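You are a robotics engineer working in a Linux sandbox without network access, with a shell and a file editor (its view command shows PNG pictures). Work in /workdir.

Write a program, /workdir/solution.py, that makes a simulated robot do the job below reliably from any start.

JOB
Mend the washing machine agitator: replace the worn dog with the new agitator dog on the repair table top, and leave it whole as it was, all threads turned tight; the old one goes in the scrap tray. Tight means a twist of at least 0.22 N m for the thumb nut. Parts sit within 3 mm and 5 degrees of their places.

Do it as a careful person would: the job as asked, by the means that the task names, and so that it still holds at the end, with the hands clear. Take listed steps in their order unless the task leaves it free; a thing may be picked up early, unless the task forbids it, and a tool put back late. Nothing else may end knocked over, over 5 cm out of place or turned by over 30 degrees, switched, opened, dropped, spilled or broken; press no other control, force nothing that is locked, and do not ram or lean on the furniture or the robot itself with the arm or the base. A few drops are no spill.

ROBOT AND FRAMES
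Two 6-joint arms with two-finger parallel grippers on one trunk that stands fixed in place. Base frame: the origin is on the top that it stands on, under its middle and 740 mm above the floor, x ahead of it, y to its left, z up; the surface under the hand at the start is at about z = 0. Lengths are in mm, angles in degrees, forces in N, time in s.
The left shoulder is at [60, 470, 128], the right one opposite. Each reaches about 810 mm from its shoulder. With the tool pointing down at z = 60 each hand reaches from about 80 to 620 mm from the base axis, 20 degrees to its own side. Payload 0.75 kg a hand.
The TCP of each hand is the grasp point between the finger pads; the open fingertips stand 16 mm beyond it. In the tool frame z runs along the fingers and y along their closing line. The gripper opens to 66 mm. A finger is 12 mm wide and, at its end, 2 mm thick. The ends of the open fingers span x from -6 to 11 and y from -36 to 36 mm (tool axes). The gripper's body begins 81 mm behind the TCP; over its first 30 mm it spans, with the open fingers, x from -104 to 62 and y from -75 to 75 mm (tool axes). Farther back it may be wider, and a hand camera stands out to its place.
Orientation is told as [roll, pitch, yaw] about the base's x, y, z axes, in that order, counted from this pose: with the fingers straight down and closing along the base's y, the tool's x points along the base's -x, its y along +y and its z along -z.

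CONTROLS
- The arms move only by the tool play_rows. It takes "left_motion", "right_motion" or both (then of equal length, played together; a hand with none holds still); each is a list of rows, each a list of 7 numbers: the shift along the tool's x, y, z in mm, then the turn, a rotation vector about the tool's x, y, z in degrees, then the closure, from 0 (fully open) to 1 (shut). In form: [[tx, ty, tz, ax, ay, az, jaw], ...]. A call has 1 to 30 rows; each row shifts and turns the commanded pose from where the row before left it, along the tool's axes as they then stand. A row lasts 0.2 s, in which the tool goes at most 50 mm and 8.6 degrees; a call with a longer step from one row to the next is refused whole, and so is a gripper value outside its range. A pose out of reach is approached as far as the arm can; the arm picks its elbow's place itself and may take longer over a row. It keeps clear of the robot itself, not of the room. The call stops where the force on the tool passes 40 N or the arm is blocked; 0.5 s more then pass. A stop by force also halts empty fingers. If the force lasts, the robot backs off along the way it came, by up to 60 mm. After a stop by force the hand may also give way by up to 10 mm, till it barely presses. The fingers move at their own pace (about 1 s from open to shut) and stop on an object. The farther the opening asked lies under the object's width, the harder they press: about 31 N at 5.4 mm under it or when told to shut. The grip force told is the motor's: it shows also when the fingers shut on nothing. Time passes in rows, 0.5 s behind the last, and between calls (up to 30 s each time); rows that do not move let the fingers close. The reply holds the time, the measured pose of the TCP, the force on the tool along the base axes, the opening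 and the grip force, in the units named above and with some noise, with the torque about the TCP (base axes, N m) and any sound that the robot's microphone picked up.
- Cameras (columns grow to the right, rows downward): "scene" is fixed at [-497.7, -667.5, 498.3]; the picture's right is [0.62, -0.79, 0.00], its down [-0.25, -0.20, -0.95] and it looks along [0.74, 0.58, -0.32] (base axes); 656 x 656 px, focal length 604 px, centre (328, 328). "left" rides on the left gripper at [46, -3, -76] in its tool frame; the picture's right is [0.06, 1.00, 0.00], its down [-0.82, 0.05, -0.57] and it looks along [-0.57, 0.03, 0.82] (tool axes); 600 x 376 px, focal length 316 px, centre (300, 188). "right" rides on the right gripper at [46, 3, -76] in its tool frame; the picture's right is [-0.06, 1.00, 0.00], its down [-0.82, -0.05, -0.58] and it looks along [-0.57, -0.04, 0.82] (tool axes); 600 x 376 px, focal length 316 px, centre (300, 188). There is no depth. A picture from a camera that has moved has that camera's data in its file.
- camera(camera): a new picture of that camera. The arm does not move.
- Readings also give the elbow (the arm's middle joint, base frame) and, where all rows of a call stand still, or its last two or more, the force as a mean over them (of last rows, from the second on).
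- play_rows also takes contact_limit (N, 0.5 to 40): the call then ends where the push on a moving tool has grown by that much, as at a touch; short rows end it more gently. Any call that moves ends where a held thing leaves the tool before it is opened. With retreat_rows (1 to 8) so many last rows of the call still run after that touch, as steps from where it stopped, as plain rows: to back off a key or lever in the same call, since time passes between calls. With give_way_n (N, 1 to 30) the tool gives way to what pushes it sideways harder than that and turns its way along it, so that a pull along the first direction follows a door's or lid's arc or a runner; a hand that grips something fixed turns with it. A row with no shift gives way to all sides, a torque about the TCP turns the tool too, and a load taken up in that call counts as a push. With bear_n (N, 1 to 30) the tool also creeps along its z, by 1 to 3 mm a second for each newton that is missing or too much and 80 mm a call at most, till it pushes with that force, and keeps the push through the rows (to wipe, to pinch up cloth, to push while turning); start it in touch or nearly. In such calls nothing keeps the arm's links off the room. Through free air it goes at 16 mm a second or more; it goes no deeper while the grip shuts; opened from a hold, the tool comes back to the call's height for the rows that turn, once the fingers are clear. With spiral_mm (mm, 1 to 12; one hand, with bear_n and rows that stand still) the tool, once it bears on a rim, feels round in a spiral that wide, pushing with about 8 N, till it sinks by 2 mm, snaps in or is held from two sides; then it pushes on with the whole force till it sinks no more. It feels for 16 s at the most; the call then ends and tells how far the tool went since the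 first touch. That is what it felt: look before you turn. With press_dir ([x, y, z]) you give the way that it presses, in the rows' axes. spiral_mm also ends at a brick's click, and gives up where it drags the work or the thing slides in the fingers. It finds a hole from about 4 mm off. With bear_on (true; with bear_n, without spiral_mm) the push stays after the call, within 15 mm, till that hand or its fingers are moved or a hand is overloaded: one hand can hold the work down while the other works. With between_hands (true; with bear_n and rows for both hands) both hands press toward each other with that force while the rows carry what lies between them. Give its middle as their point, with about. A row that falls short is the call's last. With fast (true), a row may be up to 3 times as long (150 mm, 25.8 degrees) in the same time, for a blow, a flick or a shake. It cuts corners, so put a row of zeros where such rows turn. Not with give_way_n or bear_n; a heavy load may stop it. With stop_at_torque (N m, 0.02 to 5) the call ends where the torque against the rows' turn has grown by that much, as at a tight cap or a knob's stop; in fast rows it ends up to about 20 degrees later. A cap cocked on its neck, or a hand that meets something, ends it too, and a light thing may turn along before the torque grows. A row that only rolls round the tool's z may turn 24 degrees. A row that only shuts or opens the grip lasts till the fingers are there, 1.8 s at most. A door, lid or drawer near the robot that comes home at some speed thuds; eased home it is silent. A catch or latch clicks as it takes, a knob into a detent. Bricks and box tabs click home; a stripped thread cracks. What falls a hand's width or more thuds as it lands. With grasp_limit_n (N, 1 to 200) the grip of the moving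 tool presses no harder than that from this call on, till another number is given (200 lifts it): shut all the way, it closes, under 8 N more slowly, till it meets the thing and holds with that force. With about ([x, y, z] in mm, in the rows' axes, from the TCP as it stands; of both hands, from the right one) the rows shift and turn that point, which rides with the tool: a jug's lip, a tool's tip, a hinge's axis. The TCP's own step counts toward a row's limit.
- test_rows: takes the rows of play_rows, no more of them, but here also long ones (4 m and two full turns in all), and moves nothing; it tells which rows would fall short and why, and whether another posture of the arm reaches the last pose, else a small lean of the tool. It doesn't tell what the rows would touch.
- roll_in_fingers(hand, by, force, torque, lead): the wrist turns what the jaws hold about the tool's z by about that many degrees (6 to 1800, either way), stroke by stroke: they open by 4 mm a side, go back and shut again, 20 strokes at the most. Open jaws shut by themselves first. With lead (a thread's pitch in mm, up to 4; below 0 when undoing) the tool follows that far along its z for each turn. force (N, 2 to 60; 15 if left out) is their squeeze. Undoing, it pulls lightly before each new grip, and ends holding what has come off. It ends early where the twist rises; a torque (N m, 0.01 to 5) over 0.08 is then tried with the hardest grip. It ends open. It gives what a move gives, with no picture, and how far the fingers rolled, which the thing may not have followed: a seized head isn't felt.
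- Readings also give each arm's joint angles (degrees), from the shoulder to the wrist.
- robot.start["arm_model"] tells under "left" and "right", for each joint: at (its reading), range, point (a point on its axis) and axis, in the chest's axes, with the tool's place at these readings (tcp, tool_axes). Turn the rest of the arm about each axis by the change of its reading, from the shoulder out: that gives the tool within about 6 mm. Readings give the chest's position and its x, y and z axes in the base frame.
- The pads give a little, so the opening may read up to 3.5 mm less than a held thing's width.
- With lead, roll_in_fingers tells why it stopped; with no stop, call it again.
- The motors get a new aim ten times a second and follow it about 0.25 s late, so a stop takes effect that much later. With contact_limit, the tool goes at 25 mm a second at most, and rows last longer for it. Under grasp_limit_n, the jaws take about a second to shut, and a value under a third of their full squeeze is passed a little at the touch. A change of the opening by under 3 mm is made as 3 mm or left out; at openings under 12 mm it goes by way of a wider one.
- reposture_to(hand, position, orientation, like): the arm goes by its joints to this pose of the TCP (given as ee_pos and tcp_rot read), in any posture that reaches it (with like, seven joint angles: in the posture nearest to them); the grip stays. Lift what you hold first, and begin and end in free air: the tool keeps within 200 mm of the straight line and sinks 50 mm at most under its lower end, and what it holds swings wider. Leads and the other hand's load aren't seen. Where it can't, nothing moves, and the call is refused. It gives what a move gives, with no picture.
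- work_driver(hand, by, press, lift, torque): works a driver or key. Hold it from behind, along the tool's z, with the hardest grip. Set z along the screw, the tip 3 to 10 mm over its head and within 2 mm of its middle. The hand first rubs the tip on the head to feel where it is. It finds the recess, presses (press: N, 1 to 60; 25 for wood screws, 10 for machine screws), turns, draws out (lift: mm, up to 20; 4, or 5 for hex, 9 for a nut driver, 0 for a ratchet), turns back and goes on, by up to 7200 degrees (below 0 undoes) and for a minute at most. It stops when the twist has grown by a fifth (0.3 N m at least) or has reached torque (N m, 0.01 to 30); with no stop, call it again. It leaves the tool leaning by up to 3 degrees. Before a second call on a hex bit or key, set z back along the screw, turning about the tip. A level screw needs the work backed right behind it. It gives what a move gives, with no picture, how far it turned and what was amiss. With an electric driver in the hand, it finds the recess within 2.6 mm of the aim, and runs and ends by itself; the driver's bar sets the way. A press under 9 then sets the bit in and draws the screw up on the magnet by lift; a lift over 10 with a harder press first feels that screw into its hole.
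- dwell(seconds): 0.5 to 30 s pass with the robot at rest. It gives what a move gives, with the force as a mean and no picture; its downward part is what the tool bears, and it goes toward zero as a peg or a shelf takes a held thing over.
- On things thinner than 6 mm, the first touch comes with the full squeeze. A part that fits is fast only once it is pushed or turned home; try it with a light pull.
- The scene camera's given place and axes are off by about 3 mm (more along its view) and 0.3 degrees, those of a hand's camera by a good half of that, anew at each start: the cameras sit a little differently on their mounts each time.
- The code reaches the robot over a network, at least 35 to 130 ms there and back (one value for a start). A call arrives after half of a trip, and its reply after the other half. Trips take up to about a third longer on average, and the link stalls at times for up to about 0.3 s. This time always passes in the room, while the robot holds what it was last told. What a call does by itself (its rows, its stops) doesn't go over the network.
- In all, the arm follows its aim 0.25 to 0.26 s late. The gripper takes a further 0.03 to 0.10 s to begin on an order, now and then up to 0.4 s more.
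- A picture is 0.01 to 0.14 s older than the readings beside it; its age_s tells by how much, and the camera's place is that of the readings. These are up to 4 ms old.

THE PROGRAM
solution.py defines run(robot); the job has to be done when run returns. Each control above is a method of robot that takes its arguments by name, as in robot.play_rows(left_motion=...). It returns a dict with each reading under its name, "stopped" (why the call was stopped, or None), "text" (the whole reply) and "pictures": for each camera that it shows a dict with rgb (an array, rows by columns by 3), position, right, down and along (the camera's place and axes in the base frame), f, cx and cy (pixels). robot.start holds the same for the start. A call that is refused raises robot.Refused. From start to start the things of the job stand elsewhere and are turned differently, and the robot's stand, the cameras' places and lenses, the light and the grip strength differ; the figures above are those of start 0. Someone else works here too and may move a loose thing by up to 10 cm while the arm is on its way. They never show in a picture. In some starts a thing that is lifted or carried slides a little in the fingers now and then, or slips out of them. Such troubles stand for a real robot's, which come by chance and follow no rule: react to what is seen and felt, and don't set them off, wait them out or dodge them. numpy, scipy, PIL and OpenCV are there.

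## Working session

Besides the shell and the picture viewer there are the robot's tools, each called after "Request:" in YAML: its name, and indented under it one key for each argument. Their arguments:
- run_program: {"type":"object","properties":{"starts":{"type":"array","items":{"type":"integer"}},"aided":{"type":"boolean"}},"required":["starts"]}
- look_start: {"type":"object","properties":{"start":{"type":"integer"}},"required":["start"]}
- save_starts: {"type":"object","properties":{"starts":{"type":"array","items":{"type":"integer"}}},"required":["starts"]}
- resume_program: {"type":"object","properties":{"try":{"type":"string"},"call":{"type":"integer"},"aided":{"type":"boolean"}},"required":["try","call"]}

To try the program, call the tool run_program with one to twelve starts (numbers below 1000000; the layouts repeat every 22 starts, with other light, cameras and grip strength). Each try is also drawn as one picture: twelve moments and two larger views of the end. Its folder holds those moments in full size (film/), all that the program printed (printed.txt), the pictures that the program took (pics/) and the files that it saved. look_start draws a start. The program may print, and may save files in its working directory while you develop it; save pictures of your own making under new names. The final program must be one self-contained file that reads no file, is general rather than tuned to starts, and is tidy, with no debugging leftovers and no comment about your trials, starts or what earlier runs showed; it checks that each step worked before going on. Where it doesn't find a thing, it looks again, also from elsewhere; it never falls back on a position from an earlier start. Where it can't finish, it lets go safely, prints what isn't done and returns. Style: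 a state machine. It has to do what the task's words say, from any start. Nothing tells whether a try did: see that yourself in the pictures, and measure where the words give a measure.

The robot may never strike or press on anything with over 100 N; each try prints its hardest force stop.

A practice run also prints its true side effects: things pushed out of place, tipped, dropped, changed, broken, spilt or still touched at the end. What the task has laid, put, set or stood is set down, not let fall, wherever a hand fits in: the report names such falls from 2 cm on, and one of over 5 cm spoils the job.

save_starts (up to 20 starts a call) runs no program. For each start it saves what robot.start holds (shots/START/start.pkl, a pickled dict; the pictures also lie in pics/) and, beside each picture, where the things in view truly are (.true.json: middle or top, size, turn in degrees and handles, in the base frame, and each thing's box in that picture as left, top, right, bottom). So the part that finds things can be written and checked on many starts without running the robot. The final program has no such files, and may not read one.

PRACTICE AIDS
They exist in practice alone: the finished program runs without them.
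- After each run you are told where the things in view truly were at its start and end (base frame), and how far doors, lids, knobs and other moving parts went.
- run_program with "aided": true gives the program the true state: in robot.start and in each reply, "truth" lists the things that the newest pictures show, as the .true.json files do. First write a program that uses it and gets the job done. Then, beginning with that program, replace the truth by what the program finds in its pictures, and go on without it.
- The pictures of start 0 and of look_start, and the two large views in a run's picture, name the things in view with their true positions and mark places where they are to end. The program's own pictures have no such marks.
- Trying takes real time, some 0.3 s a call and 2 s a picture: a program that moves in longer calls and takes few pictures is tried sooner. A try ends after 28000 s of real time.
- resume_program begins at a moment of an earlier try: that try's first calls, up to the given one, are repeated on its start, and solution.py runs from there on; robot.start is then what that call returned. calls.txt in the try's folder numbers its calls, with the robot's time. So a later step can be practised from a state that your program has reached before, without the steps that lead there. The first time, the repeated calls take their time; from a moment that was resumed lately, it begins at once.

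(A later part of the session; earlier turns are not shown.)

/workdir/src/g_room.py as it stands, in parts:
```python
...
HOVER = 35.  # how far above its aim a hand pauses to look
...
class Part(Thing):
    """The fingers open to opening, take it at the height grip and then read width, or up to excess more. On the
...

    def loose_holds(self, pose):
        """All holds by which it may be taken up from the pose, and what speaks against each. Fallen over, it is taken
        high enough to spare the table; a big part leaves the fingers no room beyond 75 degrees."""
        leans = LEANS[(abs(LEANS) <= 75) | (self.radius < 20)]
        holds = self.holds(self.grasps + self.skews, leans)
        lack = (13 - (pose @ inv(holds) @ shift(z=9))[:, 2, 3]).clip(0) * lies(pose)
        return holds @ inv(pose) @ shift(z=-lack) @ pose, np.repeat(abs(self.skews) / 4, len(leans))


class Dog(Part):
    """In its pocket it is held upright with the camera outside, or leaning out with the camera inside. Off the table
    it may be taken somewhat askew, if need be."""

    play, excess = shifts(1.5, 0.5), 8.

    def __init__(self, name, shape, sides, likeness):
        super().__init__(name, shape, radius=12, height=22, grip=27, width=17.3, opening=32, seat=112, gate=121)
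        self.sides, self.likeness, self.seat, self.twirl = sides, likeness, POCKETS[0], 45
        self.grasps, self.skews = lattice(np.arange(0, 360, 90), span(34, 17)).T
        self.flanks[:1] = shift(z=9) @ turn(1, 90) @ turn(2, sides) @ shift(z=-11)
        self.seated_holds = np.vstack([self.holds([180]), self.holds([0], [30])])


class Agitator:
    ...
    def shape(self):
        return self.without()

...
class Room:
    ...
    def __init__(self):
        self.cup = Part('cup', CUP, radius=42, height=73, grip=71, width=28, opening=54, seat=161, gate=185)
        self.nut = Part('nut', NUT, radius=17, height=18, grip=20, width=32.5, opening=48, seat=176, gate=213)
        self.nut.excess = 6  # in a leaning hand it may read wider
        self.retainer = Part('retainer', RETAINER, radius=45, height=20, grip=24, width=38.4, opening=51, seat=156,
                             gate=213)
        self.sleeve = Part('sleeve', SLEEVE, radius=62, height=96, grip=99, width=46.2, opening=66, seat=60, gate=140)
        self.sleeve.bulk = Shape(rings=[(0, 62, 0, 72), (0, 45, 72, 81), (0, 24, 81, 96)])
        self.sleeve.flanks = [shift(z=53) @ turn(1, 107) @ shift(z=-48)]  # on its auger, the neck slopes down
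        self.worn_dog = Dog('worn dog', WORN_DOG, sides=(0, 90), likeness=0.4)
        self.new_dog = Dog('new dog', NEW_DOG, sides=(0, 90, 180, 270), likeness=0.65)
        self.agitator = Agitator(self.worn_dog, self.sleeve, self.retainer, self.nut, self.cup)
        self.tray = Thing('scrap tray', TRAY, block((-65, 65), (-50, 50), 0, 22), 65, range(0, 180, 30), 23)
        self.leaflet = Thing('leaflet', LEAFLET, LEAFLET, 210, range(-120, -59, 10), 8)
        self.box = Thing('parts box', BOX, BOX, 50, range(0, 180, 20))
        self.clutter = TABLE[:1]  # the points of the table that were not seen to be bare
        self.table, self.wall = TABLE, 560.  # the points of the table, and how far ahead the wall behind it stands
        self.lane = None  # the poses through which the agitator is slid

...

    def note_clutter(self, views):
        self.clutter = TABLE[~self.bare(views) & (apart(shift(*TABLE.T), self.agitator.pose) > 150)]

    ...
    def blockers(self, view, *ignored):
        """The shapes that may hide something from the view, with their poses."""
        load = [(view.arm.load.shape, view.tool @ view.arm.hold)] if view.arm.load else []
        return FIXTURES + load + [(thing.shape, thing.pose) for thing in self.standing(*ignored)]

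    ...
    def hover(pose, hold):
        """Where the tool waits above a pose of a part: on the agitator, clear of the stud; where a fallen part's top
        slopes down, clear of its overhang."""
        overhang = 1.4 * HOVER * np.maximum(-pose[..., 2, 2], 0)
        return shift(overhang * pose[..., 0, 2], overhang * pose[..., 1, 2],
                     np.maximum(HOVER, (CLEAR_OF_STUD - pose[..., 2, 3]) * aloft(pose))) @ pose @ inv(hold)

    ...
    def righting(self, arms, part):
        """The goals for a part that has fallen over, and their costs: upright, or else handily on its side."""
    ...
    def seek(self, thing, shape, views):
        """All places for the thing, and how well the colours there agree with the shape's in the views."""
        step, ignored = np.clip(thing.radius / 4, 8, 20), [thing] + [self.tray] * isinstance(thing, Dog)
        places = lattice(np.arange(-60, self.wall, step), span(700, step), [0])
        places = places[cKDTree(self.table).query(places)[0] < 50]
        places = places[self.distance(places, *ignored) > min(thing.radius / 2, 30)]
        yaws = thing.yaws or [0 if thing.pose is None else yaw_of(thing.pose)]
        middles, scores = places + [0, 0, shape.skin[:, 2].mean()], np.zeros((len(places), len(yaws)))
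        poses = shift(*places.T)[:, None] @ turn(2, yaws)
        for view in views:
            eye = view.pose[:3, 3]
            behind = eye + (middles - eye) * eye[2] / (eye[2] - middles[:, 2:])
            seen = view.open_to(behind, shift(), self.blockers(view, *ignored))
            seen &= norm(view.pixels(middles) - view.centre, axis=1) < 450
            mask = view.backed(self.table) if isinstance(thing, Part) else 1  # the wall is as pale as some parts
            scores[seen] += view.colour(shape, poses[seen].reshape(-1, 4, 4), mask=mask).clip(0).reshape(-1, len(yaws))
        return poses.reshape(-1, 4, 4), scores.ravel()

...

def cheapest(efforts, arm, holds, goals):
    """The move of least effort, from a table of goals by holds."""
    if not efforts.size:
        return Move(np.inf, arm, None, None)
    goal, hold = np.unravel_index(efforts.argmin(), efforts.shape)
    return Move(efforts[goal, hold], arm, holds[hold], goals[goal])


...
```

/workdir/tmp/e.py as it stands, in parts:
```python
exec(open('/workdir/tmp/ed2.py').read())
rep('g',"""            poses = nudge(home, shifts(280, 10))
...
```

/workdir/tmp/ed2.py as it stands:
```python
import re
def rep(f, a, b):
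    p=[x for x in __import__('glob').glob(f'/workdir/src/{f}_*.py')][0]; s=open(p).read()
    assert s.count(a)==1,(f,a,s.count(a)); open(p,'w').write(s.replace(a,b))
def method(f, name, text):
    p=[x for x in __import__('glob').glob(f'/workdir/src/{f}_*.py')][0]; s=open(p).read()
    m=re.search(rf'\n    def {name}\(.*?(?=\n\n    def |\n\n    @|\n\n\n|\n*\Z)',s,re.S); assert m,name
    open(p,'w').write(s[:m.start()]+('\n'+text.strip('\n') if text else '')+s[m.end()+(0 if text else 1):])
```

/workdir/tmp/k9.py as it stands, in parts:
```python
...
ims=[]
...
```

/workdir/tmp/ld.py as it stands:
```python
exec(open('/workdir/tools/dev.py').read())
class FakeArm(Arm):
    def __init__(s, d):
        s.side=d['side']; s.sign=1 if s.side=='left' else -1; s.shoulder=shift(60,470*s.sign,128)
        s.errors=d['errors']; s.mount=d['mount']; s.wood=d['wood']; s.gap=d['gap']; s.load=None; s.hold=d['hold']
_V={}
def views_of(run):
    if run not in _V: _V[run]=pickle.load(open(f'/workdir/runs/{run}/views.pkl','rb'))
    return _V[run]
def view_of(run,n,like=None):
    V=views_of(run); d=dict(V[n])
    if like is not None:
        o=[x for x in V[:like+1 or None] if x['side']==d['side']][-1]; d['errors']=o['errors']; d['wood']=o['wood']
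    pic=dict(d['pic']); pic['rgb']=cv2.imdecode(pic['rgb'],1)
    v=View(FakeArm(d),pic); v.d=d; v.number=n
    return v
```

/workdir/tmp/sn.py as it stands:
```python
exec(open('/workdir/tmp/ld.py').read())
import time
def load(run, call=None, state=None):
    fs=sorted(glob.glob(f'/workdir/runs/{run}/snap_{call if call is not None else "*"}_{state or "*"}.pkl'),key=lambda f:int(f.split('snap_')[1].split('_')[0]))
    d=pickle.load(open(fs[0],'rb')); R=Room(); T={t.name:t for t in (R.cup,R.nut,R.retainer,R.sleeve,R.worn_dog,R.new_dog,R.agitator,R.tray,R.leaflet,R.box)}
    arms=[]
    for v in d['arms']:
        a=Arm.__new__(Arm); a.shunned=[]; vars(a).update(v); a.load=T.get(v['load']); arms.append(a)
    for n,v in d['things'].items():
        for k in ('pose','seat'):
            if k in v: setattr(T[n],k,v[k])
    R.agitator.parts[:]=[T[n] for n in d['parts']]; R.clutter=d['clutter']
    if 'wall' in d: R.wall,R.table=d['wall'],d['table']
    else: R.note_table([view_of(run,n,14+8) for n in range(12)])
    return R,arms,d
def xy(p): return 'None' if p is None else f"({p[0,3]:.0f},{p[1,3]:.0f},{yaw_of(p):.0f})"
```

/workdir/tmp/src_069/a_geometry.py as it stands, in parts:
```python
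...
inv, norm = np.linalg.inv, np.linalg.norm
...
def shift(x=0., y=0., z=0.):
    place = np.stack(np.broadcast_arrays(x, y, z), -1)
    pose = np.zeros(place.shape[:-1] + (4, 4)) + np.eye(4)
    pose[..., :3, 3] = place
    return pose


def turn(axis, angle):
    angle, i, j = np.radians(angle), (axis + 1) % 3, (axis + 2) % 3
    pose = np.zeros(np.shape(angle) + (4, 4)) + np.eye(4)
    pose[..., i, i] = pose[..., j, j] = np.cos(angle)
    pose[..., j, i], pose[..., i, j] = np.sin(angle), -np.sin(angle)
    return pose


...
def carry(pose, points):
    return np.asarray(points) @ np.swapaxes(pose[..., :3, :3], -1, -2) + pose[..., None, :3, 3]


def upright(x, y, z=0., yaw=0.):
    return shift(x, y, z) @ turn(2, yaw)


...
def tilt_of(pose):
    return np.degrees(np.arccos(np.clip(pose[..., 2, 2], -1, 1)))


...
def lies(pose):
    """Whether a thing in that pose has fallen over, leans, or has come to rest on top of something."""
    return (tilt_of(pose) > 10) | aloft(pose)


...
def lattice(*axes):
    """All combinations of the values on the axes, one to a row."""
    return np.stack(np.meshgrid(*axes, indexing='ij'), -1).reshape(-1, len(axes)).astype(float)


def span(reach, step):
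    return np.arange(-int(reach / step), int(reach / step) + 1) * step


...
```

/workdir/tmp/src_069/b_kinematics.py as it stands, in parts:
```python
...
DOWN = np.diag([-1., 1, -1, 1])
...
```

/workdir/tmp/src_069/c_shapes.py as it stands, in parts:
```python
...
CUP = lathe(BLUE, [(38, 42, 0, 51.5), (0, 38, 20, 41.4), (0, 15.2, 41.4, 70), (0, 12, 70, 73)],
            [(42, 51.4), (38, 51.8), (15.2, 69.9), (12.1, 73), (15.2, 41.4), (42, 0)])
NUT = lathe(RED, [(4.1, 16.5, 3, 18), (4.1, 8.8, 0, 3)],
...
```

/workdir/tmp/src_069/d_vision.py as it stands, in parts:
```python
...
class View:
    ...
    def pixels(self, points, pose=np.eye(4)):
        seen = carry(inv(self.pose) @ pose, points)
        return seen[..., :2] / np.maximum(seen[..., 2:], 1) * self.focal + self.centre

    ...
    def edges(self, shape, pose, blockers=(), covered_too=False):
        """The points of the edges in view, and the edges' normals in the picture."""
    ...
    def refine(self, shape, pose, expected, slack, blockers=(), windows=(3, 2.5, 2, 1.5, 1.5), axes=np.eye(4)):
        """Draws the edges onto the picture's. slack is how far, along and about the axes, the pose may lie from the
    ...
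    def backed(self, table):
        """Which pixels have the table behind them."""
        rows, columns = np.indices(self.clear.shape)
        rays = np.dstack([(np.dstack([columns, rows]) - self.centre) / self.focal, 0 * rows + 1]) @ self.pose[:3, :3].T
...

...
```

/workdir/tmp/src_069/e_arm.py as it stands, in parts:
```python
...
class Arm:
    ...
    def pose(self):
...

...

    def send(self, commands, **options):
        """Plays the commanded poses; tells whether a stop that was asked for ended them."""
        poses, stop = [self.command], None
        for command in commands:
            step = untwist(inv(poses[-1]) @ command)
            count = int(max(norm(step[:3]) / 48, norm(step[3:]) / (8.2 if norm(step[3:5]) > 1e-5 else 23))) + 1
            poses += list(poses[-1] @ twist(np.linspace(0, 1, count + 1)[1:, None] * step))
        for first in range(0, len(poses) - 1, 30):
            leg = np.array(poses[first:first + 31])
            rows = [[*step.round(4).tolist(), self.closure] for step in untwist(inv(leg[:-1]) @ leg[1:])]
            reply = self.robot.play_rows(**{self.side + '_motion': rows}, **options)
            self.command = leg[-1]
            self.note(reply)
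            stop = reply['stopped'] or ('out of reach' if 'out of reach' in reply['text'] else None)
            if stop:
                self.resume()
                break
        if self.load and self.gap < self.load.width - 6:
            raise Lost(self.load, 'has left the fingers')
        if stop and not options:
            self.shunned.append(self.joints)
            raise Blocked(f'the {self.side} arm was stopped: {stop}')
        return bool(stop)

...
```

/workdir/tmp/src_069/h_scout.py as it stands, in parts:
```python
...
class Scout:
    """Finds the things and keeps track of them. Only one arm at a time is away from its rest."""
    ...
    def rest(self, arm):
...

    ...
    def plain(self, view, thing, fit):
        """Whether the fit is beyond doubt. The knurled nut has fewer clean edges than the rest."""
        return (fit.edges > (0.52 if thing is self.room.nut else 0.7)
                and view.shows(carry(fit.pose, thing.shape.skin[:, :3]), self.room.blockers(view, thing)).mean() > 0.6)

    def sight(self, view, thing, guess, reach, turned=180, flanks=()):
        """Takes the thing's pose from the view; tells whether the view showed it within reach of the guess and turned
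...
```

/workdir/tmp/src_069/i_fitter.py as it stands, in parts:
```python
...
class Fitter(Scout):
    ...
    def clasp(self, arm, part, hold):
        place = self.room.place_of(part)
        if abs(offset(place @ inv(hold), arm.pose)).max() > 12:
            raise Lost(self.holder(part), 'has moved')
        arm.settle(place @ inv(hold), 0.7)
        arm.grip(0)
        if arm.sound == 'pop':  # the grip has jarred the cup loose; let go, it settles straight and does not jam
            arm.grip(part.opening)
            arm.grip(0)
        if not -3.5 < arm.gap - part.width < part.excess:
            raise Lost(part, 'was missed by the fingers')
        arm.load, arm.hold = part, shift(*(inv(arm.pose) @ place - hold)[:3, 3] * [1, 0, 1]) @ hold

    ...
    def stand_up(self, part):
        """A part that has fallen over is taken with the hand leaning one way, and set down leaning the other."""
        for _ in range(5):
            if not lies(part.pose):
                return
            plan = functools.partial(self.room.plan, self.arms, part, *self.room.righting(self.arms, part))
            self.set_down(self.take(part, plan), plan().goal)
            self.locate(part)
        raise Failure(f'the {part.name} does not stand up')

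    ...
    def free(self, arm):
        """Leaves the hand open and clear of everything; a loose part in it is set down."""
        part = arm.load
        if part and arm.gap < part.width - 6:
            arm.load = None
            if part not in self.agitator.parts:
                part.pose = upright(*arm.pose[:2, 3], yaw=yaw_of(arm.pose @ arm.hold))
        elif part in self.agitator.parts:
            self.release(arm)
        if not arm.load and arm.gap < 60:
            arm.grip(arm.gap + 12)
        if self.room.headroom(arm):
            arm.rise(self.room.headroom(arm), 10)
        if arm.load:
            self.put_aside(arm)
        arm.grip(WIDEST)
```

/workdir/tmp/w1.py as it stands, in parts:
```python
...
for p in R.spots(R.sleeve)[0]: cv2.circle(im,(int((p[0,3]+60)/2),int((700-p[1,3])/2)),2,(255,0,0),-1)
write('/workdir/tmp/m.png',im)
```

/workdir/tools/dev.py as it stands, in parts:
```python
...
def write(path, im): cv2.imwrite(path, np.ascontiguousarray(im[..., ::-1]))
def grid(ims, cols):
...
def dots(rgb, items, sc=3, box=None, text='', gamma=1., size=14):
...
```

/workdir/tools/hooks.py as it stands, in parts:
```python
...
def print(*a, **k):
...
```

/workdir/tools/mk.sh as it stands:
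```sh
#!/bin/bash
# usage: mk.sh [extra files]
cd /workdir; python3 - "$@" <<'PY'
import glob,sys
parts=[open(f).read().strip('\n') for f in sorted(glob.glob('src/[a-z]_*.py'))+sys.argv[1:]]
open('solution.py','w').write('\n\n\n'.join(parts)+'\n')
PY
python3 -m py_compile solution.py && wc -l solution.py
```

```bash
cd /workdir && python3 - <<'E'
exec(open('tmp/ed2.py').read())
rep('c', "[(42, 51.4), (38, 51.8), (15.2, 69.9), (12.1, 73), (15.2, 41.4), (42, 0)])", "[(42, 51.4), (38, 51.8), (15.2, 69.9), (12.1, 73), (15.2, 41.4), (42, 0), (38, 0)])")
rep('g', """class Dog(Part):
""", '''class Cup(Part):
    """Fallen over, it may rest on its knob, and may be pinched by its lower rim."""

    def __init__(self):
        super().__init__('cup', CUP, radius=42, height=73, grip=71, width=28, opening=54, seat=161, gate=185)
        self.flanks.append(shift(z=36.5) @ turn(1, 145) @ shift(z=-36.5))

    def width_in(self, hold):
        return 3. if off_axis(hold) else self.width

    def loose_holds(self, pose):
        holds, costs = super().loose_holds(pose)
        yaw, side, lean = lattice(self.grasps, [-40, 40], span(45, 15)).T
        pinches = inv(turn(2, yaw) @ shift(y=side, z=9) @ turn(1, 180 + lean) @ DOWN @ shift(z=-9))
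        return np.vstack([holds, pinches]), np.r_[costs, np.full(len(pinches), 5 if lies(pose) else np.inf)]


class Dog(Part):
''')
rep('g', """    def loose_holds(self, pose):
        \"\"\"All holds""", """    def width_in(self, hold):
        return self.width

    def loose_holds(self, pose):
        \"\"\"All holds""")
rep('g', """        self.cup = Part('cup', CUP, radius=42, height=73, grip=71, width=28, opening=54, seat=161, gate=185)
""", """        self.cup = Cup()
""")
rep('g', '''        slopes down, clear of its overhang."""
        overhang = 1.4 * HOVER * np.maximum(-pose[..., 2, 2], 0)
''', '''        slopes down, clear of its overhang; with a finger inside it, before its mouth."""
        overhang = 1.4 * HOVER * np.where(off_axis(hold), -1, np.maximum(-pose[..., 2, 2], 0))
''')
rep('g', """def cheapest(efforts, arm, holds, goals):""", '''def off_axis(hold):
    """Whether the fingers close on one wall of the part."""
    return abs(hold[..., 1, 3]) > 25


def cheapest(efforts, arm, holds, goals):''')
rep('e', """        if self.load and self.gap < self.load.width - 6:
""", """        if self.has_lost_load():
""")
rep('e', """    def send(self, commands, **options):""", """    def has_lost_load(self):
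        width = self.load.width_in(self.hold) if self.load else 0
        return bool(width) and self.gap < max(width - 6, width / 4)

    def send(self, commands, **options):""")
rep('i', "arm.gap - part.width < part.excess", "arm.gap - part.width_in(hold) < part.excess")
rep('i', "        if part and arm.gap < part.width - 6:\n", "        if arm.has_lost_load():\n")
rep('i', """                return
            plan = functools.partial(""", """                return
            self.room.note_wall(part)
            plan = functools.partial(""")
rep('g', """    def note_clutter(self, views):""", '''    def note_wall(self, part):
        """The wall is no nearer than the far side of a part on the table."""
        self.wall = max(self.wall, carry(part.pose, part.shape.skin[:, :3])[:, 0].max())

    def note_clutter(self, views):''')
E
tools/mk.sh >/dev/null; cat tools/dev.py; cat > tmp/t1.py <<'E'
exec(open('/workdir/tmp/sn.py').read())
def show(R,arms,cup):
    R.note_wall(cup); t=time.time()
    goals,costs=R.righting(arms,cup)
    try:
        m=R.plan(arms,cup,goals,costs)
        tool=cup.pose@inv(m.hold); tool2=m.goal@inv(m.hold)
        print(' wall %.0f'%R.wall,m.arm.side,'eff %.1f'%m.effort,'rim' if off_axis(m.hold) else 'knob','tilt take %.0f put %.0f'%(180-tilt_of(tool),180-tilt_of(tool2)),'goal',xy(m.goal),'%.0f'%tilt_of(m.goal),'t%.1f'%(time.time()-t))
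    except Blocked as e: print(' ',e)
R,arms,d=load('070_start600',None,'CUP_OFF')
cup=R.cup; R.agitator.parts.remove(cup); R.lane=d['lane']
for yaw in (119,90,60,30,0,180):
    R.wall=630; cup.pose=upright(608,283,0,yaw)@cup.flanks[0]; print(yaw,end=''); show(R,arms,cup)
R,arms,d=load('068_start518',None,'CUP_OFF')
cup=R.cup; R.agitator.parts.remove(cup); R.lane=d['lane']
for yaw in range(0,360,60):
    cup.pose=upright(272,421,0,yaw)@cup.flanks[1]; print(yaw,end=''); show(R,arms,cup)
E
cat > tmp/t2.py <<'E'
exec(open('/workdir/tmp/sn.py').read())
R,arms,d=load('068_start518',None,'CUP_OFF')
cup=R.cup; R.agitator.parts.remove(cup)
S=Scout.__new__(Scout); S.room=R
for n,g in ((32,(276,420)),(33,(276,420)),(34,(244.5,409.5)),(35,(244.5,409.5)),(36,(276,388.5)),(37,(276,388.5)),(39,(276,451.5)),(44,(297,399))):
    v=view_of('068_start518',n); cup.pose=None; t=time.time()
    ok=S.sight(v,cup,upright(*g),33,flanks=cup.flanks)
    if ok:
        f=v.refine(cup.shape,cup.pose,cup.pose,np.full(6,.1),R.blockers(v,cup))
        print(n,(cup.pose@[0,0,36.5,1]).round(),'tilt %.0f'%tilt_of(cup.pose),'az %.0f'%np.degrees(np.arctan2(cup.pose[1,2],cup.pose[0,2])),'e%.2f c%.2f'%(f.edges,f.colour),'t%.1f'%(time.time()-t))
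    else: print(n,'no')
E
(python3 tmp/t1.py > tmp/o1.txt 2>&1 &) ; python3 tmp/t2.py; sleep 8; cat tmp/o1.txt
```

```text
import glob, pickle, json, os
for _f in sorted(glob.glob('/workdir/src/[a-z]_*.py')): exec(compile(open(_f).read(), _f, 'exec'))
np.set_printoptions(precision=2, suppress=True, linewidth=170)
def write(path, im): cv2.imwrite(path, np.ascontiguousarray(im[..., ::-1]))
def grid(ims, cols):
    ims = list(ims); h = max(i.shape[0] for i in ims); w = max(i.shape[1] for i in ims)
    ims = [np.pad(i, ((0, h-i.shape[0]), (0, w-i.shape[1]), (0, 0))) for i in ims]
    while len(ims) % cols: ims.append(ims[0]*0)
    return np.vstack([np.hstack(ims[i:i+cols]) for i in range(0, len(ims), cols)])
def dots(rgb, items, sc=3, box=None, text='', gamma=1., size=14):
    im = cv2.resize((255*(rgb/255.)**gamma).astype('uint8'), None, fx=sc, fy=sc, interpolation=cv2.INTER_CUBIC)
    for uv, col in items:
        for p in uv:
            if np.abs(p).max() < 3000: cv2.circle(im, tuple(int(v) for v in np.round(((p+0.5)*sc-0.5)*16)), size, col, -1, cv2.LINE_AA, 4)
    if box is not None:
        b = np.clip(np.array(box)*sc, 0, None).astype(int); im = im[b[1]:b[3], b[0]:b[2]]
    if rgb.shape[0] == 376: im = im[::-1, ::-1]
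    im = np.ascontiguousarray(im); cv2.putText(im, text, (4, 16), 0, 0.5, (255, 0, 255), 1)
    return im
def oldlog(run):
    D = pickle.load(open(f'/workdir/runs/{run}/log.pkl', 'rb')); out = []
    if isinstance(D, list): return [dict(l, run=run) for l in D if l['cam'] != 'scene']
    last = None
    for l in D['log']:
        if l['kind'] != 'pic': last = l['r']; continue
        r = l.get('r') if l.get('r') and l['side']+'_ee_pos' in l['r'] else last
        side = l['side']; a = r[side+'_tcp_rot']
        T = shift(*r[side+'_ee_pos'])@turn(2, a[2])@turn(1, a[1])@turn(0, a[0])@DOWN
        pic = l.get('pic') or l['r']['pictures'][side]
        if pic['rgb'].shape[0] != 376: continue
        out.append(dict(side=side, tag=l.get('tag', ''), q=posture(inv(shift(60, 470 if side == 'left' else -470, 128))@T), gap=r[side+'_finger_gap'], pic=pic, truth=l.get('truth') or l['r'].get('truth'), run=run))
    return out
32 [274. 425.  33.   1.] tilt 145 az 83 e0.75 c0.69 t4.6
33 [274. 424.  33.   1.] tilt 145 az 82 e0.73 c0.84 t4.6
34 [275. 425.  33.   1.] tilt 145 az 84 e0.76 c0.40 t4.4
35 [275. 423.  33.   1.] tilt 145 az 82 e0.77 c0.80 t4.3
36 [274. 424.  35.   1.] tilt 144 az 84 e0.79 c0.64 t4.8
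37 [274. 425.  35.   1.] tilt 145 az 83 e0.80 c0.12 t4.7
39 [274. 424.  33.   1.] tilt 145 az 82 e0.90 c0.79 t3.5
44 [274. 425.  34.   1.] tilt 145 az 82 e0.73 c0.55 t4.2
119 wall 661 left eff 13.4 knob tilt take 43 put 47 goal (490,135,-120) 0 t0.4
90 wall 650 left eff 20.9 knob tilt take 41 put 60 goal (490,180,-60) 0 t0.2
60 wall 650 left eff 30.7 rim tilt take 45 put 45 goal (337,482,-60) 90 t0.4
30 wall 645 left eff 31.5 rim tilt take 45 put 45 goal (337,482,-60) 90 t0.8
0 wall 644 left eff 30.5 rim tilt take 45 put 45 goal (292,418,60) 90 t0.5
180 wall 642 left eff 10.0 knob tilt take 37 put 53 goal (490,135,-0) 0 t2.0
0 wall 630 left eff 25.9 rim tilt take 10 put 45 goal (292,482,-60) 90 t1.4
60 wall 630 left eff 26.2 rim tilt take 21 put 45 goal (328,482,-120) 90 t3.6
120 wall 630 left eff 25.4 rim tilt take 10 put 45 goal (328,482,-120) 90 t3.6
180 wall 630 left eff 25.1 rim tilt take 10 put 45 goal (328,482,-120) 90 t4.9
240 wall 630 left eff 25.2 rim tilt take 10 put 45 goal (373,463,120) 90 t5.5
300 wall 630 left eff 25.5 rim tilt take 10 put 45 goal (373,463,120) 90 t3.5
```

```bash
cd /workdir && cat > tmp/t2.py <<'E'
exec(open('/workdir/tmp/sn.py').read())
R,arms,d=load('068_start518',None,'CUP_OFF')
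cup=R.cup; R.agitator.parts.remove(cup)
S=Scout.__new__(Scout); S.room=R; ims=[]
for n in (32,33,35,36,40,44):
    v=view_of('068_start518',n); cup.pose=upright(274,424,0,83)@cup.flanks[1]
    ok=S.sight(v,cup,cup.pose,14)
    f=v.refine(cup.shape,cup.pose,cup.pose,np.full(6,.1),R.blockers(v,cup))
    print(n,ok,(cup.pose@[0,0,36.5,1]).round(),'tilt %.0f'%tilt_of(cup.pose),'e%.2f c%.2f'%(f.edges,f.colour))
    uv=v.pixels(v.edges(cup.shape,cup.pose)[0],cup.pose); c=uv.mean(0); r=130 if n==40 else 85
    im=dots(v.rgb,[(uv,(255,0,255))],3,(c[0]-r,c[1]-r,c[0]+r,c[1]+r),gamma=.7); ims.append(im[:560,:560])
write('tmp/m.png',grid(ims,3))
E
python3 tmp/t2.py
```

```text
32 True [273. 425.  33.   1.] tilt 145 e0.74 c0.70
33 True [274. 423.  35.   1.] tilt 145 e0.76 c0.81
35 True [275. 423.  33.   1.] tilt 144 e0.76 c0.80
36 True [274. 424.  35.   1.] tilt 144 e0.79 c0.64
40 True [274. 425.  34.   1.] tilt 145 e0.67 c0.46
44 True [274. 425.  34.   1.] tilt 145 e0.74 c0.53
```

View /workdir/tmp/m.png

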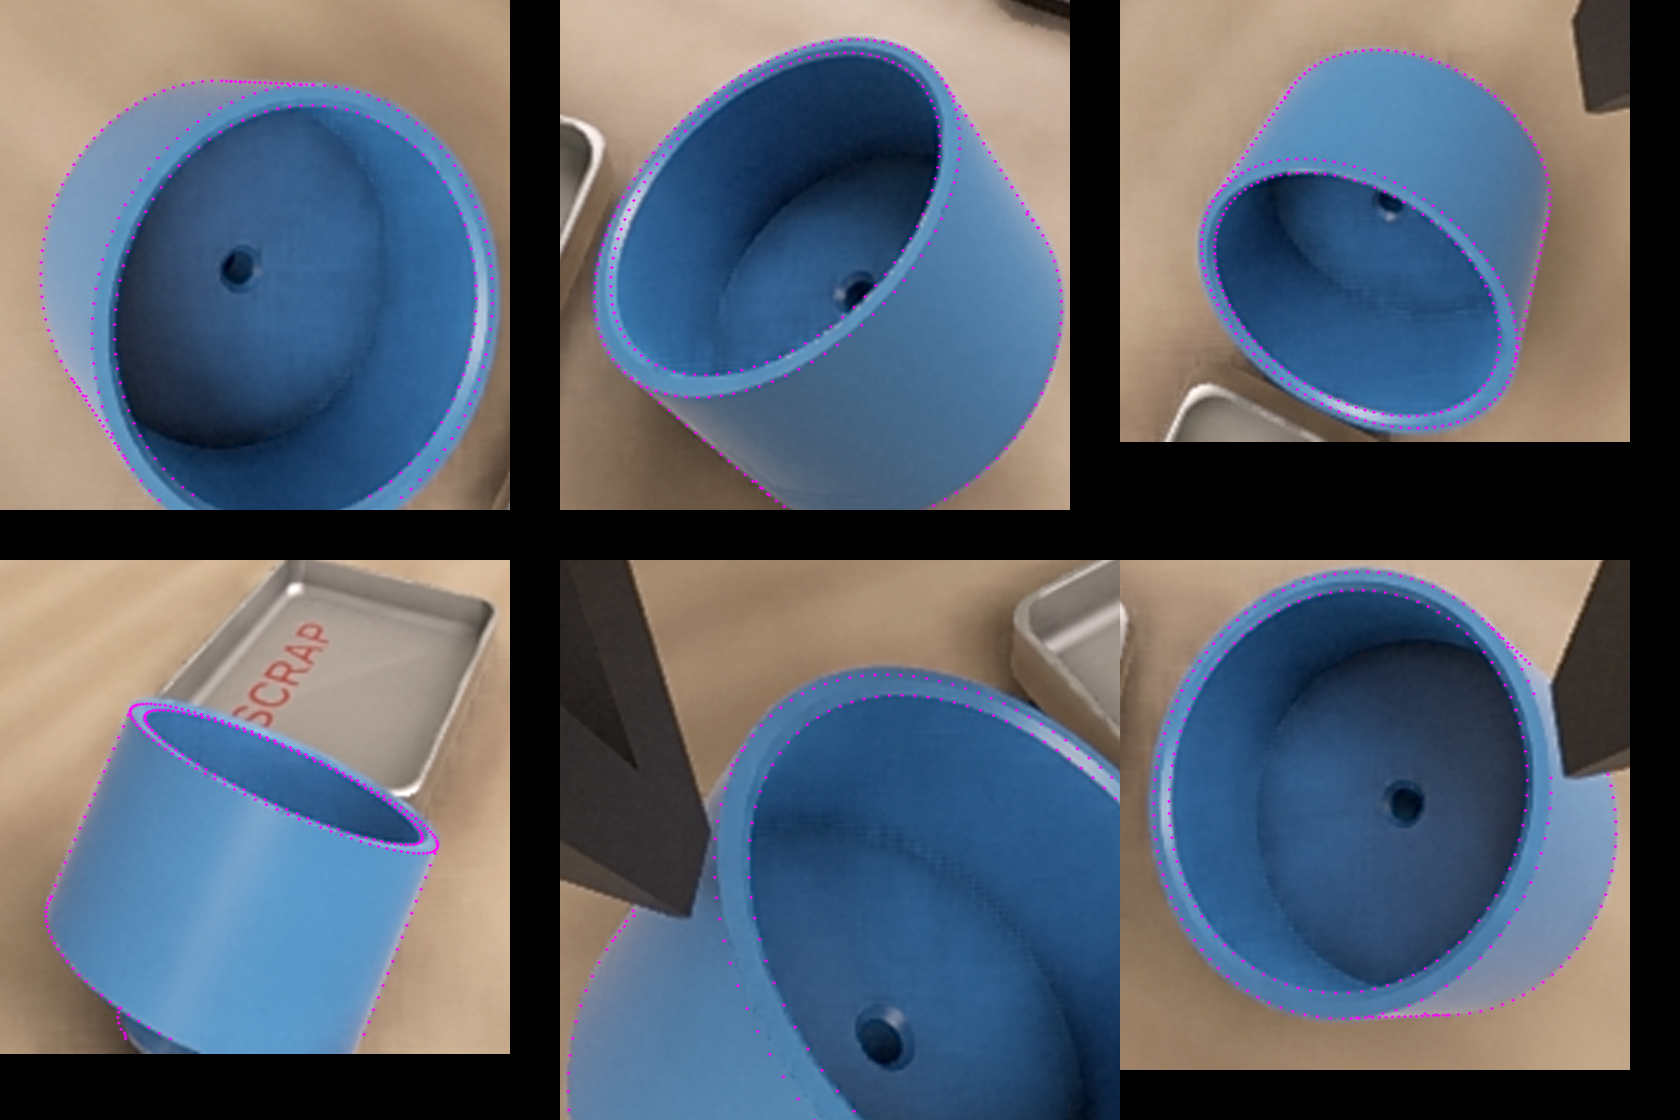

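```bash
cd /workdir && python3 - <<'E'
exec(open('tmp/ed2.py').read())
rep('h', '''        """Whether the fit is beyond doubt. The knurled nut has fewer clean edges than the rest."""
        return (fit.edges > (0.52 if thing is self.room.nut else 0.7)
''', '''        """Whether the fit is beyond doubt. The knurled nut and the rounded cup have fewer clean edges than the rest."""
        return (fit.edges > {'nut': 0.52, 'cup': 0.63}.get(thing.name, 0.7)
''')
rep('c', "(42, 0), (38, 0)])", "(42, 0), (37.9, 0.3)])")
rep('g', """            mask = view.backed(self.table) if isinstance(thing, Part) else 1  # the wall is as pale as some parts
""", """            mask = view.backed(self.table) if masked else 1
""")
rep('g', """        poses = shift(*places.T)[:, None] @ turn(2, yaws)
        for view in views:""", """        poses = shift(*places.T)[:, None] @ turn(2, yaws)
        masked = isinstance(thing, Part) and thing is not self.cup  # the room behind has the other parts' colours
        for view in views:""")
E
cat > tmp/res.py <<'E'
_run = run
def run(robot):
    global RESUME, STOP
    STOP = 'SLIDE_OUT'
    RESUME = ('068_start518', 110, ('cup', upright(275, 421), 110)) if robot.start['t'] > 290 else ('070_start600', 56, ('cup', upright(249, 17), 83))
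    _run(robot)
E
tools/mk.sh tools/hooks.py tmp/res.py; awk 'length>120' src/*.py; ls runs/070_start600
```

```text
2091 solution.py
calls.txt
film
film.png
fits
out.txt
pics
printed.txt
snap_0_CALIBRATE.pkl
snap_47_SURVEY.pkl
snap_56_CUP_OFF.pkl
solution.py
views.pkl
```

Request:
resume_program:
  try: "068_start518"
  call: 110
  aided: true

```text
start 518: the program ran to its end; ended at 472 s after 120 calls; force stops 0; side effects: none; picture: runs/071_start518/film.png
truly, at the start (base frame, mm): agitator base middle [195.0, 7.0, 105.0], turned -106.0 degrees; thrust ring middle [195.0, 7.0, 57.0], turned -106.0 degrees; agitator dog middle [235.0, -280.0, 11.0], turned 149.0 degrees; auger sleeve middle [195.0, 7.0, 108.0], turned -106.0 degrees; retainer plate middle [195.0, 7.0, 166.0], turned -106.0 degrees; softener cup middle [195.0, 7.0, 198.0], turned -106.0 degrees; scrap top [313.0, 289.0, 4.0], turned -83.0 degrees; scrap tray middle [313.0, 289.0, 11.0], turned -83.0 degrees; leaflet middle [448.0, -371.0, 133.0], turned -91.0 degrees
truly, at the end (base frame, mm): agitator base middle [195.0, 8.0, 105.0], turned -106.0 degrees; thrust ring middle [195.0, 8.0, 57.0], turned -106.0 degrees; agitator dog middle [235.0, -280.0, 11.0], turned 149.0 degrees; auger sleeve middle [195.0, 8.0, 108.0], turned -106.0 degrees; retainer plate middle [195.0, 8.0, 166.0], turned -106.0 degrees; thumb nut middle [195.0, 8.0, 185.0], turned -106.0 degrees; softener cup middle [369.0, 597.0, 37.0], turned 41.0 degrees; scrap top [313.0, 289.0, 4.0], turned -83.0 degrees; washer parts box middle [530.0, 520.0, 40.0], turned -78.0 degrees; scrap tray middle [313.0, 289.0, 11.0], turned -83.0 degrees; leaflet middle [448.0, -371.0, 133.0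], turned -91.0 degrees
```

```bash
cd /workdir; cut -c1-230 runs/071_start518/out.txt | grep -v " fly "
```

```text
[110 t0 r266] recover 
[111 t313 r267]  grip 66.0 -> 65.8 (320.1,410.1,314.2|139.7,0.4)
[112 t314 r268]  grip 66.0 -> 66.0 (258.7,-468.9,360.1|0.0,0.4)
[112 t314 r268]  locate cup
[114 t320 r278]   sight  cup (275.0,421.0,0.0|-0.0,0.0) 33.0 -> True (271.2,403.3,64.2|82.2,35.0) T(275,421,-20|178,145) #0 e0.71 c0.69 all[0.29, 0.22, 0.41, 0.32, 0.36, 0.35, 0.32, 0.34, 0.32, 0.43, 0.69, 0.71, 0.4, 0.32, 0.33, 0
[114 t320 r278]  approach cup 
[115 t329 r287]   grip 54.0 -> 53.6 (262.3,429.7,172.9|-19.6,0.5)
[117 t332 r292]   sight  cup (271.2,403.3,64.2|82.2,35.0) 14.0 180.0 -> True (270.9,404.2,64.6|82.7,35.1) T(275,421,-20|178,145) #1 e0.69 c0.01 all[0.69]
[121 t338 r297]   settle (308.8,383.4,94.0|-97.3,9.9) 1.5 3.0 -> [-0.01  1.5  -0.33  0.01  0.31 -0.16]
[125 t341 r301]   lower (311.5,405.8,66.0|-97.3,9.9) 7.0  -> 2.7 at (313.2,405.0,68.7|-97.1,10.2) F 3.4
[126 t341 r302]   sight  cup (270.9,404.2,64.6|82.7,35.1) 14.0 4.0 -> True (269.9,404.4,66.3|82.8,36.2) T(275,421,-20|178,145) #2 e0.75 c0.46 all[0.75, 0.69]
[128 t345 r304]   settle (310.5,406.0,67.7|-97.2,8.8) 0.7 -> [ 0.08  0.37  0.44 -0.06  0.36  0.21]
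[129 t346 r306]   grip 0.0 -> 4.6 (310.4,406.4,68.1|-97.2,8.9)
[129 t346 r306]  lift left
[130 t347 r307]   draw_cup left -> None F -3.7 (306.8,406.4,70.9|-97.3,9.1)
[132 t348 r309]   pull 25.0 -> True F -3.9 (305.4,406.5,76.6|-97.2,9.2)
[135 t352 r315]   behold cup change [-1.53  1.64  4.04  0.15 -0.06 -0.01] hold [ -8.13 -38.36   7.34] (267.4,374.2,97.7|83.0,36.3) T(271,398,18|168,149) #3 e0.50 c0.35 all[0.5]
[135 t352 r315]  set_down left (328.2,481.6,46.0|-120.0,90.0)
[137 t358 r324]   behold cup change [-0.92  0.03  0.82  0.38 -0.54 -0.01] hold [ -9.05 -38.32   8.16] (352.7,524.2,79.8|-119.5,89.5) T(338,490,38|-31,96) #4 e0.46 c0.51 all[0.46]
[150 t369 r339]   lower (295.0,500.5,43.4|59.6,45.6) 3.0 -> 3.3 at (295.6,500.3,46.7|59.5,45.6) F 7.9
[150 t369 r339]   release left
[152 t372 r343]    grip 54.0 -> 54.3 (295.7,500.1,46.8|59.5,45.7)
[154 t374 r347]   sight  cup (328.9,481.2,34.7|-120.1,90.0) 14.0 180.0 -> True (325.3,486.3,41.3|-118.2,89.1) T(311,453,-8|-29,90) #5 e0.67 c0.21 all[0.67]
[154 t374 r347]  locate cup
[157 t380 r359]   sight  cup (305.1,448.5,0.0|-118.2,0.0) 33.0 -> True (326.1,488.1,40.9|-118.0,89.7) T(311,453,-8|-29,90) #6 e0.89 c0.63 all[0.18, 0.28, 0.64, 0.64, 0.23, 0.23, 0.89, 0.89, 0.28, 0.35, 0.23, 0.26, 0.29, 0.29, 0.24
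[157 t380 r359]  approach cup 
[158 t387 r366]   grip 54.0 -> 54.3 (289.3,451.3,174.9|0.3,0.0)
[160 t394 r375]   sight  cup (326.1,488.1,40.9|-118.0,89.7) 14.0 180.0 -> True (326.4,488.5,41.5|-118.4,89.8) T(311,453,-8|-29,90) #7 e0.78 c0.31 all[0.78]
[161 t395 r376]   settle (292.9,426.5,76.4|-118.4,37.2) 1.5 3.0 -> [ 0.1  -0.59  0.19  0.14 -0.2   0.3 ]
[166 t399 r381]   lower (293.0,426.6,48.4|-118.4,37.2) 7.0  -> 0.4 at (294.6,426.5,48.8|-118.5,37.5) F 3.3
[167 t399 r383]   sight  cup (326.4,488.5,41.5|-118.4,89.8) 14.0 4.0 -> True (327.0,488.3,40.8|-118.3,89.9) T(311,453,-8|-29,90) #8 e0.79 c0.19 all[0.79, 0.79]
[171 t405 r388]   settle (293.7,426.4,48.0|-118.3,36.9) 0.7 -> [ 0.27  0.17 -0.44  0.08  0.02  0.45]
[172 t407 r390]   grip 0.0 -> 28.1 (293.6,426.6,47.4|-117.7,37.1)
[172 t407 r390]  lift left
[174 t408 r393]   draw_cup left -> None F -5.8 (291.7,427.8,52.4|-117.9,37.1)
[176 t410 r396]   pull 25.0 -> True F -4.8 (291.4,427.9,57.5|-117.6,37.4)
[179 t413 r401]   behold cup change [ 0.3  -0.11  0.32  0.32 -0.01 -0.02] hold [52.3  -0.11 47.95] (326.7,490.3,74.8|-117.2,89.8) T(312,454,26|-28,90) #9 e0.77 c0.10 all[0.77]
[179 t413 r401]  set_down left (310.0,495.0,0.0|-60.0,0.0)
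[182 t420 r415]   behold cup change [-0.   -0.08 -0.05  0.07 -0.01 -0.  ] hold [52.29 -0.2  47.9 ] (311.7,494.1,35.6|-59.8,0.5) T(313,492,36|41,1) #10 e0.74 c0.45 all[0.74]
[191 t428 r427]   lower (306.5,500.8,55.6|-59.7,53.0) 3.0 -> 14.7 at (307.8,500.0,70.3|-59.5,53.5) F 7.4
[191 t428 r427]   release left
[193 t430 r433]    grip 54.0 -> 54.1 (307.9,500.0,70.4|-59.5,53.5)
[195 t432 r436]   sight  cup (311.8,493.7,-0.3|-59.8,0.0) 14.0 180.0 -> True (311.7,494.1,-0.8|-59.8,0.0) T(314,492,0|41,0) #11 e0.84 c0.41 all[0.84]
[195 t432 r436]  locate cup
[197 t436 r442]   sight  cup (311.7,494.1,0.0|-59.8,0.0) 33.0 -> True (311.9,495.2,-1.3|-59.8,0.0) T(314,492,0|41,0) #12 e0.97 c0.84 all[0.97]
[197 t436 r442] STATE CUP_OFF cpu 19 mem 776
[197 t436 r442] take_off cup
[197 t436 r445]  approach cup 
[198 t442 r452]   grip 54.0 -> 54.1 (294.7,497.6,173.0|0.5,0.3)
[200 t444 r456]   sight  cup (311.9,495.2,-1.3|-59.8,0.0) 14.0 180.0 -> True (311.7,495.2,-1.0|-59.8,0.0) T(314,492,0|41,0) #13 e0.98 c0.80 all[0.98]
[201 t446 r457]   settle (311.7,495.2,98.0|0.2,0.0) 1.5 3.0 -> [ 0.83  0.05 -0.11 -0.    0.17  0.33]
[205 t449 r462]   lower (311.7,495.2,70.0|0.2,0.0) 7.0  -> 0.8 at (313.3,495.4,70.8|0.2,0.0) F 2.3
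[206 t449 r463]   sight  cup (311.7,495.2,-1.0|-59.8,0.0) 14.0 4.0 -> True (311.1,495.3,-0.6|-59.8,0.0) T(314,492,0|41,0) #14 e0.95 c0.76 all[0.95, 0.95]
[207 t450 r465]   settle (311.1,495.3,70.4|0.2,0.0) 0.7 -> [-0.09  0.45 -0.11  0.16  0.57 -0.12]
[208 t452 r467]   grip 0.0 -> 28.1 (311.5,495.3,70.2|-0.1,0.5)
[208 t452 r467]  lift left
[209 t452 r468]   draw_cup left -> None F -3.9 (308.3,495.0,72.9|-0.1,1.3)
[212 t455 r473]   pull 25.0 -> True F -4.8 (307.6,495.7,80.9|-0.1,1.5)
[215 t458 r479]   behold cup change [-0.15 -0.07  0.29  0.1  -0.51  0.  ] hold [-0.33 -0.07 71.18] (310.4,494.5,33.8|-60.3,0.4) T(313,492,34|41,0) #15 e0.91 c0.69 all[0.91]
[215 t458 r480]  set_down left (365.0,600.0,0.0|-60.0,0.0)
[217 t460 r485]   behold cup change [-0.02  0.    0.   -0.   -0.02  0.  ] hold [-0.35 -0.07 71.18] (363.5,601.9,35.9|-59.9,0.1) T(367,598,37|41,0) #16 e0.92 c0.69 all[0.92]
[226 t468 r502]   lower (365.3,600.0,56.2|-0.0,0.5) 3.0 -> 14.2 at (366.2,600.1,70.4|0.1,0.3) F 9.5
[226 t468 r502]   release left
[228 t470 r506]    grip 54.0 -> 54.1 (367.4,601.2,70.3|0.1,0.5)
[230 t472 r510]   sight  cup (366.3,600.3,-0.8|-59.9,0.0) 14.0 180.0 -> True (366.2,600.4,-0.9|-59.9,0.0) T(369,597,0|41,0) #17 e0.97 c0.81 all[0.97]
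[230 t472 r510] STATE SLIDE_OUT cpu 24 mem 776
[230 t472 r510] end cpu 24 mem 776
```

Request:
resume_program:
  try: "069_start600"
  call: 83
  aided: true

```text
start 600: the program ran to its end; ended at 380 s after 101 calls; force stops 0; side effects: none; picture: runs/072_start600/film.png
truly, at the start (base frame, mm): agitator base middle [249.0, 17.0, 105.0], turned -87.0 degrees; thrust ring middle [249.0, 17.0, 57.0], turned -87.0 degrees; agitator dog middle [158.0, -273.0, 11.0], turned 50.0 degrees; auger sleeve middle [249.0, 17.0, 108.0], turned -87.0 degrees; retainer plate middle [249.0, 17.0, 166.0], turned -87.0 degrees; softener cup middle [249.0, 17.0, 198.0], turned -87.0 degrees; scrap top [371.0, 261.0, 4.0], turned -129.0 degrees; scrap tray middle [371.0, 261.0, 11.0], turned -129.0 degrees; leaflet middle [409.0, -355.0, 133.0], turned -90.0 degrees
truly, at the end (base frame, mm): agitator base middle [249.0, 17.0, 105.0], turned -87.0 degrees; thrust ring middle [249.0, 17.0, 57.0], turned -87.0 degrees; agitator dog middle [158.0, -273.0, 11.0], turned 50.0 degrees; auger sleeve middle [249.0, 17.0, 108.0], turned -87.0 degrees; retainer plate middle [249.0, 17.0, 166.0], turned -87.0 degrees; thumb nut middle [249.0, 17.0, 185.0], turned -87.0 degrees; softener cup middle [359.0, 600.0, 37.0], turned -138.0 degrees; scrap top [371.0, 261.0, 4.0], turned -129.0 degrees; washer parts box middle [530.0, 520.0, 40.0], turned -78.0 degrees; leaflet middle [409.0, -355.0, 133.0], turned -90.0 degrees; scrap tray middle [371.0, 261.0, 11.0], turned -129.0 degrees
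```

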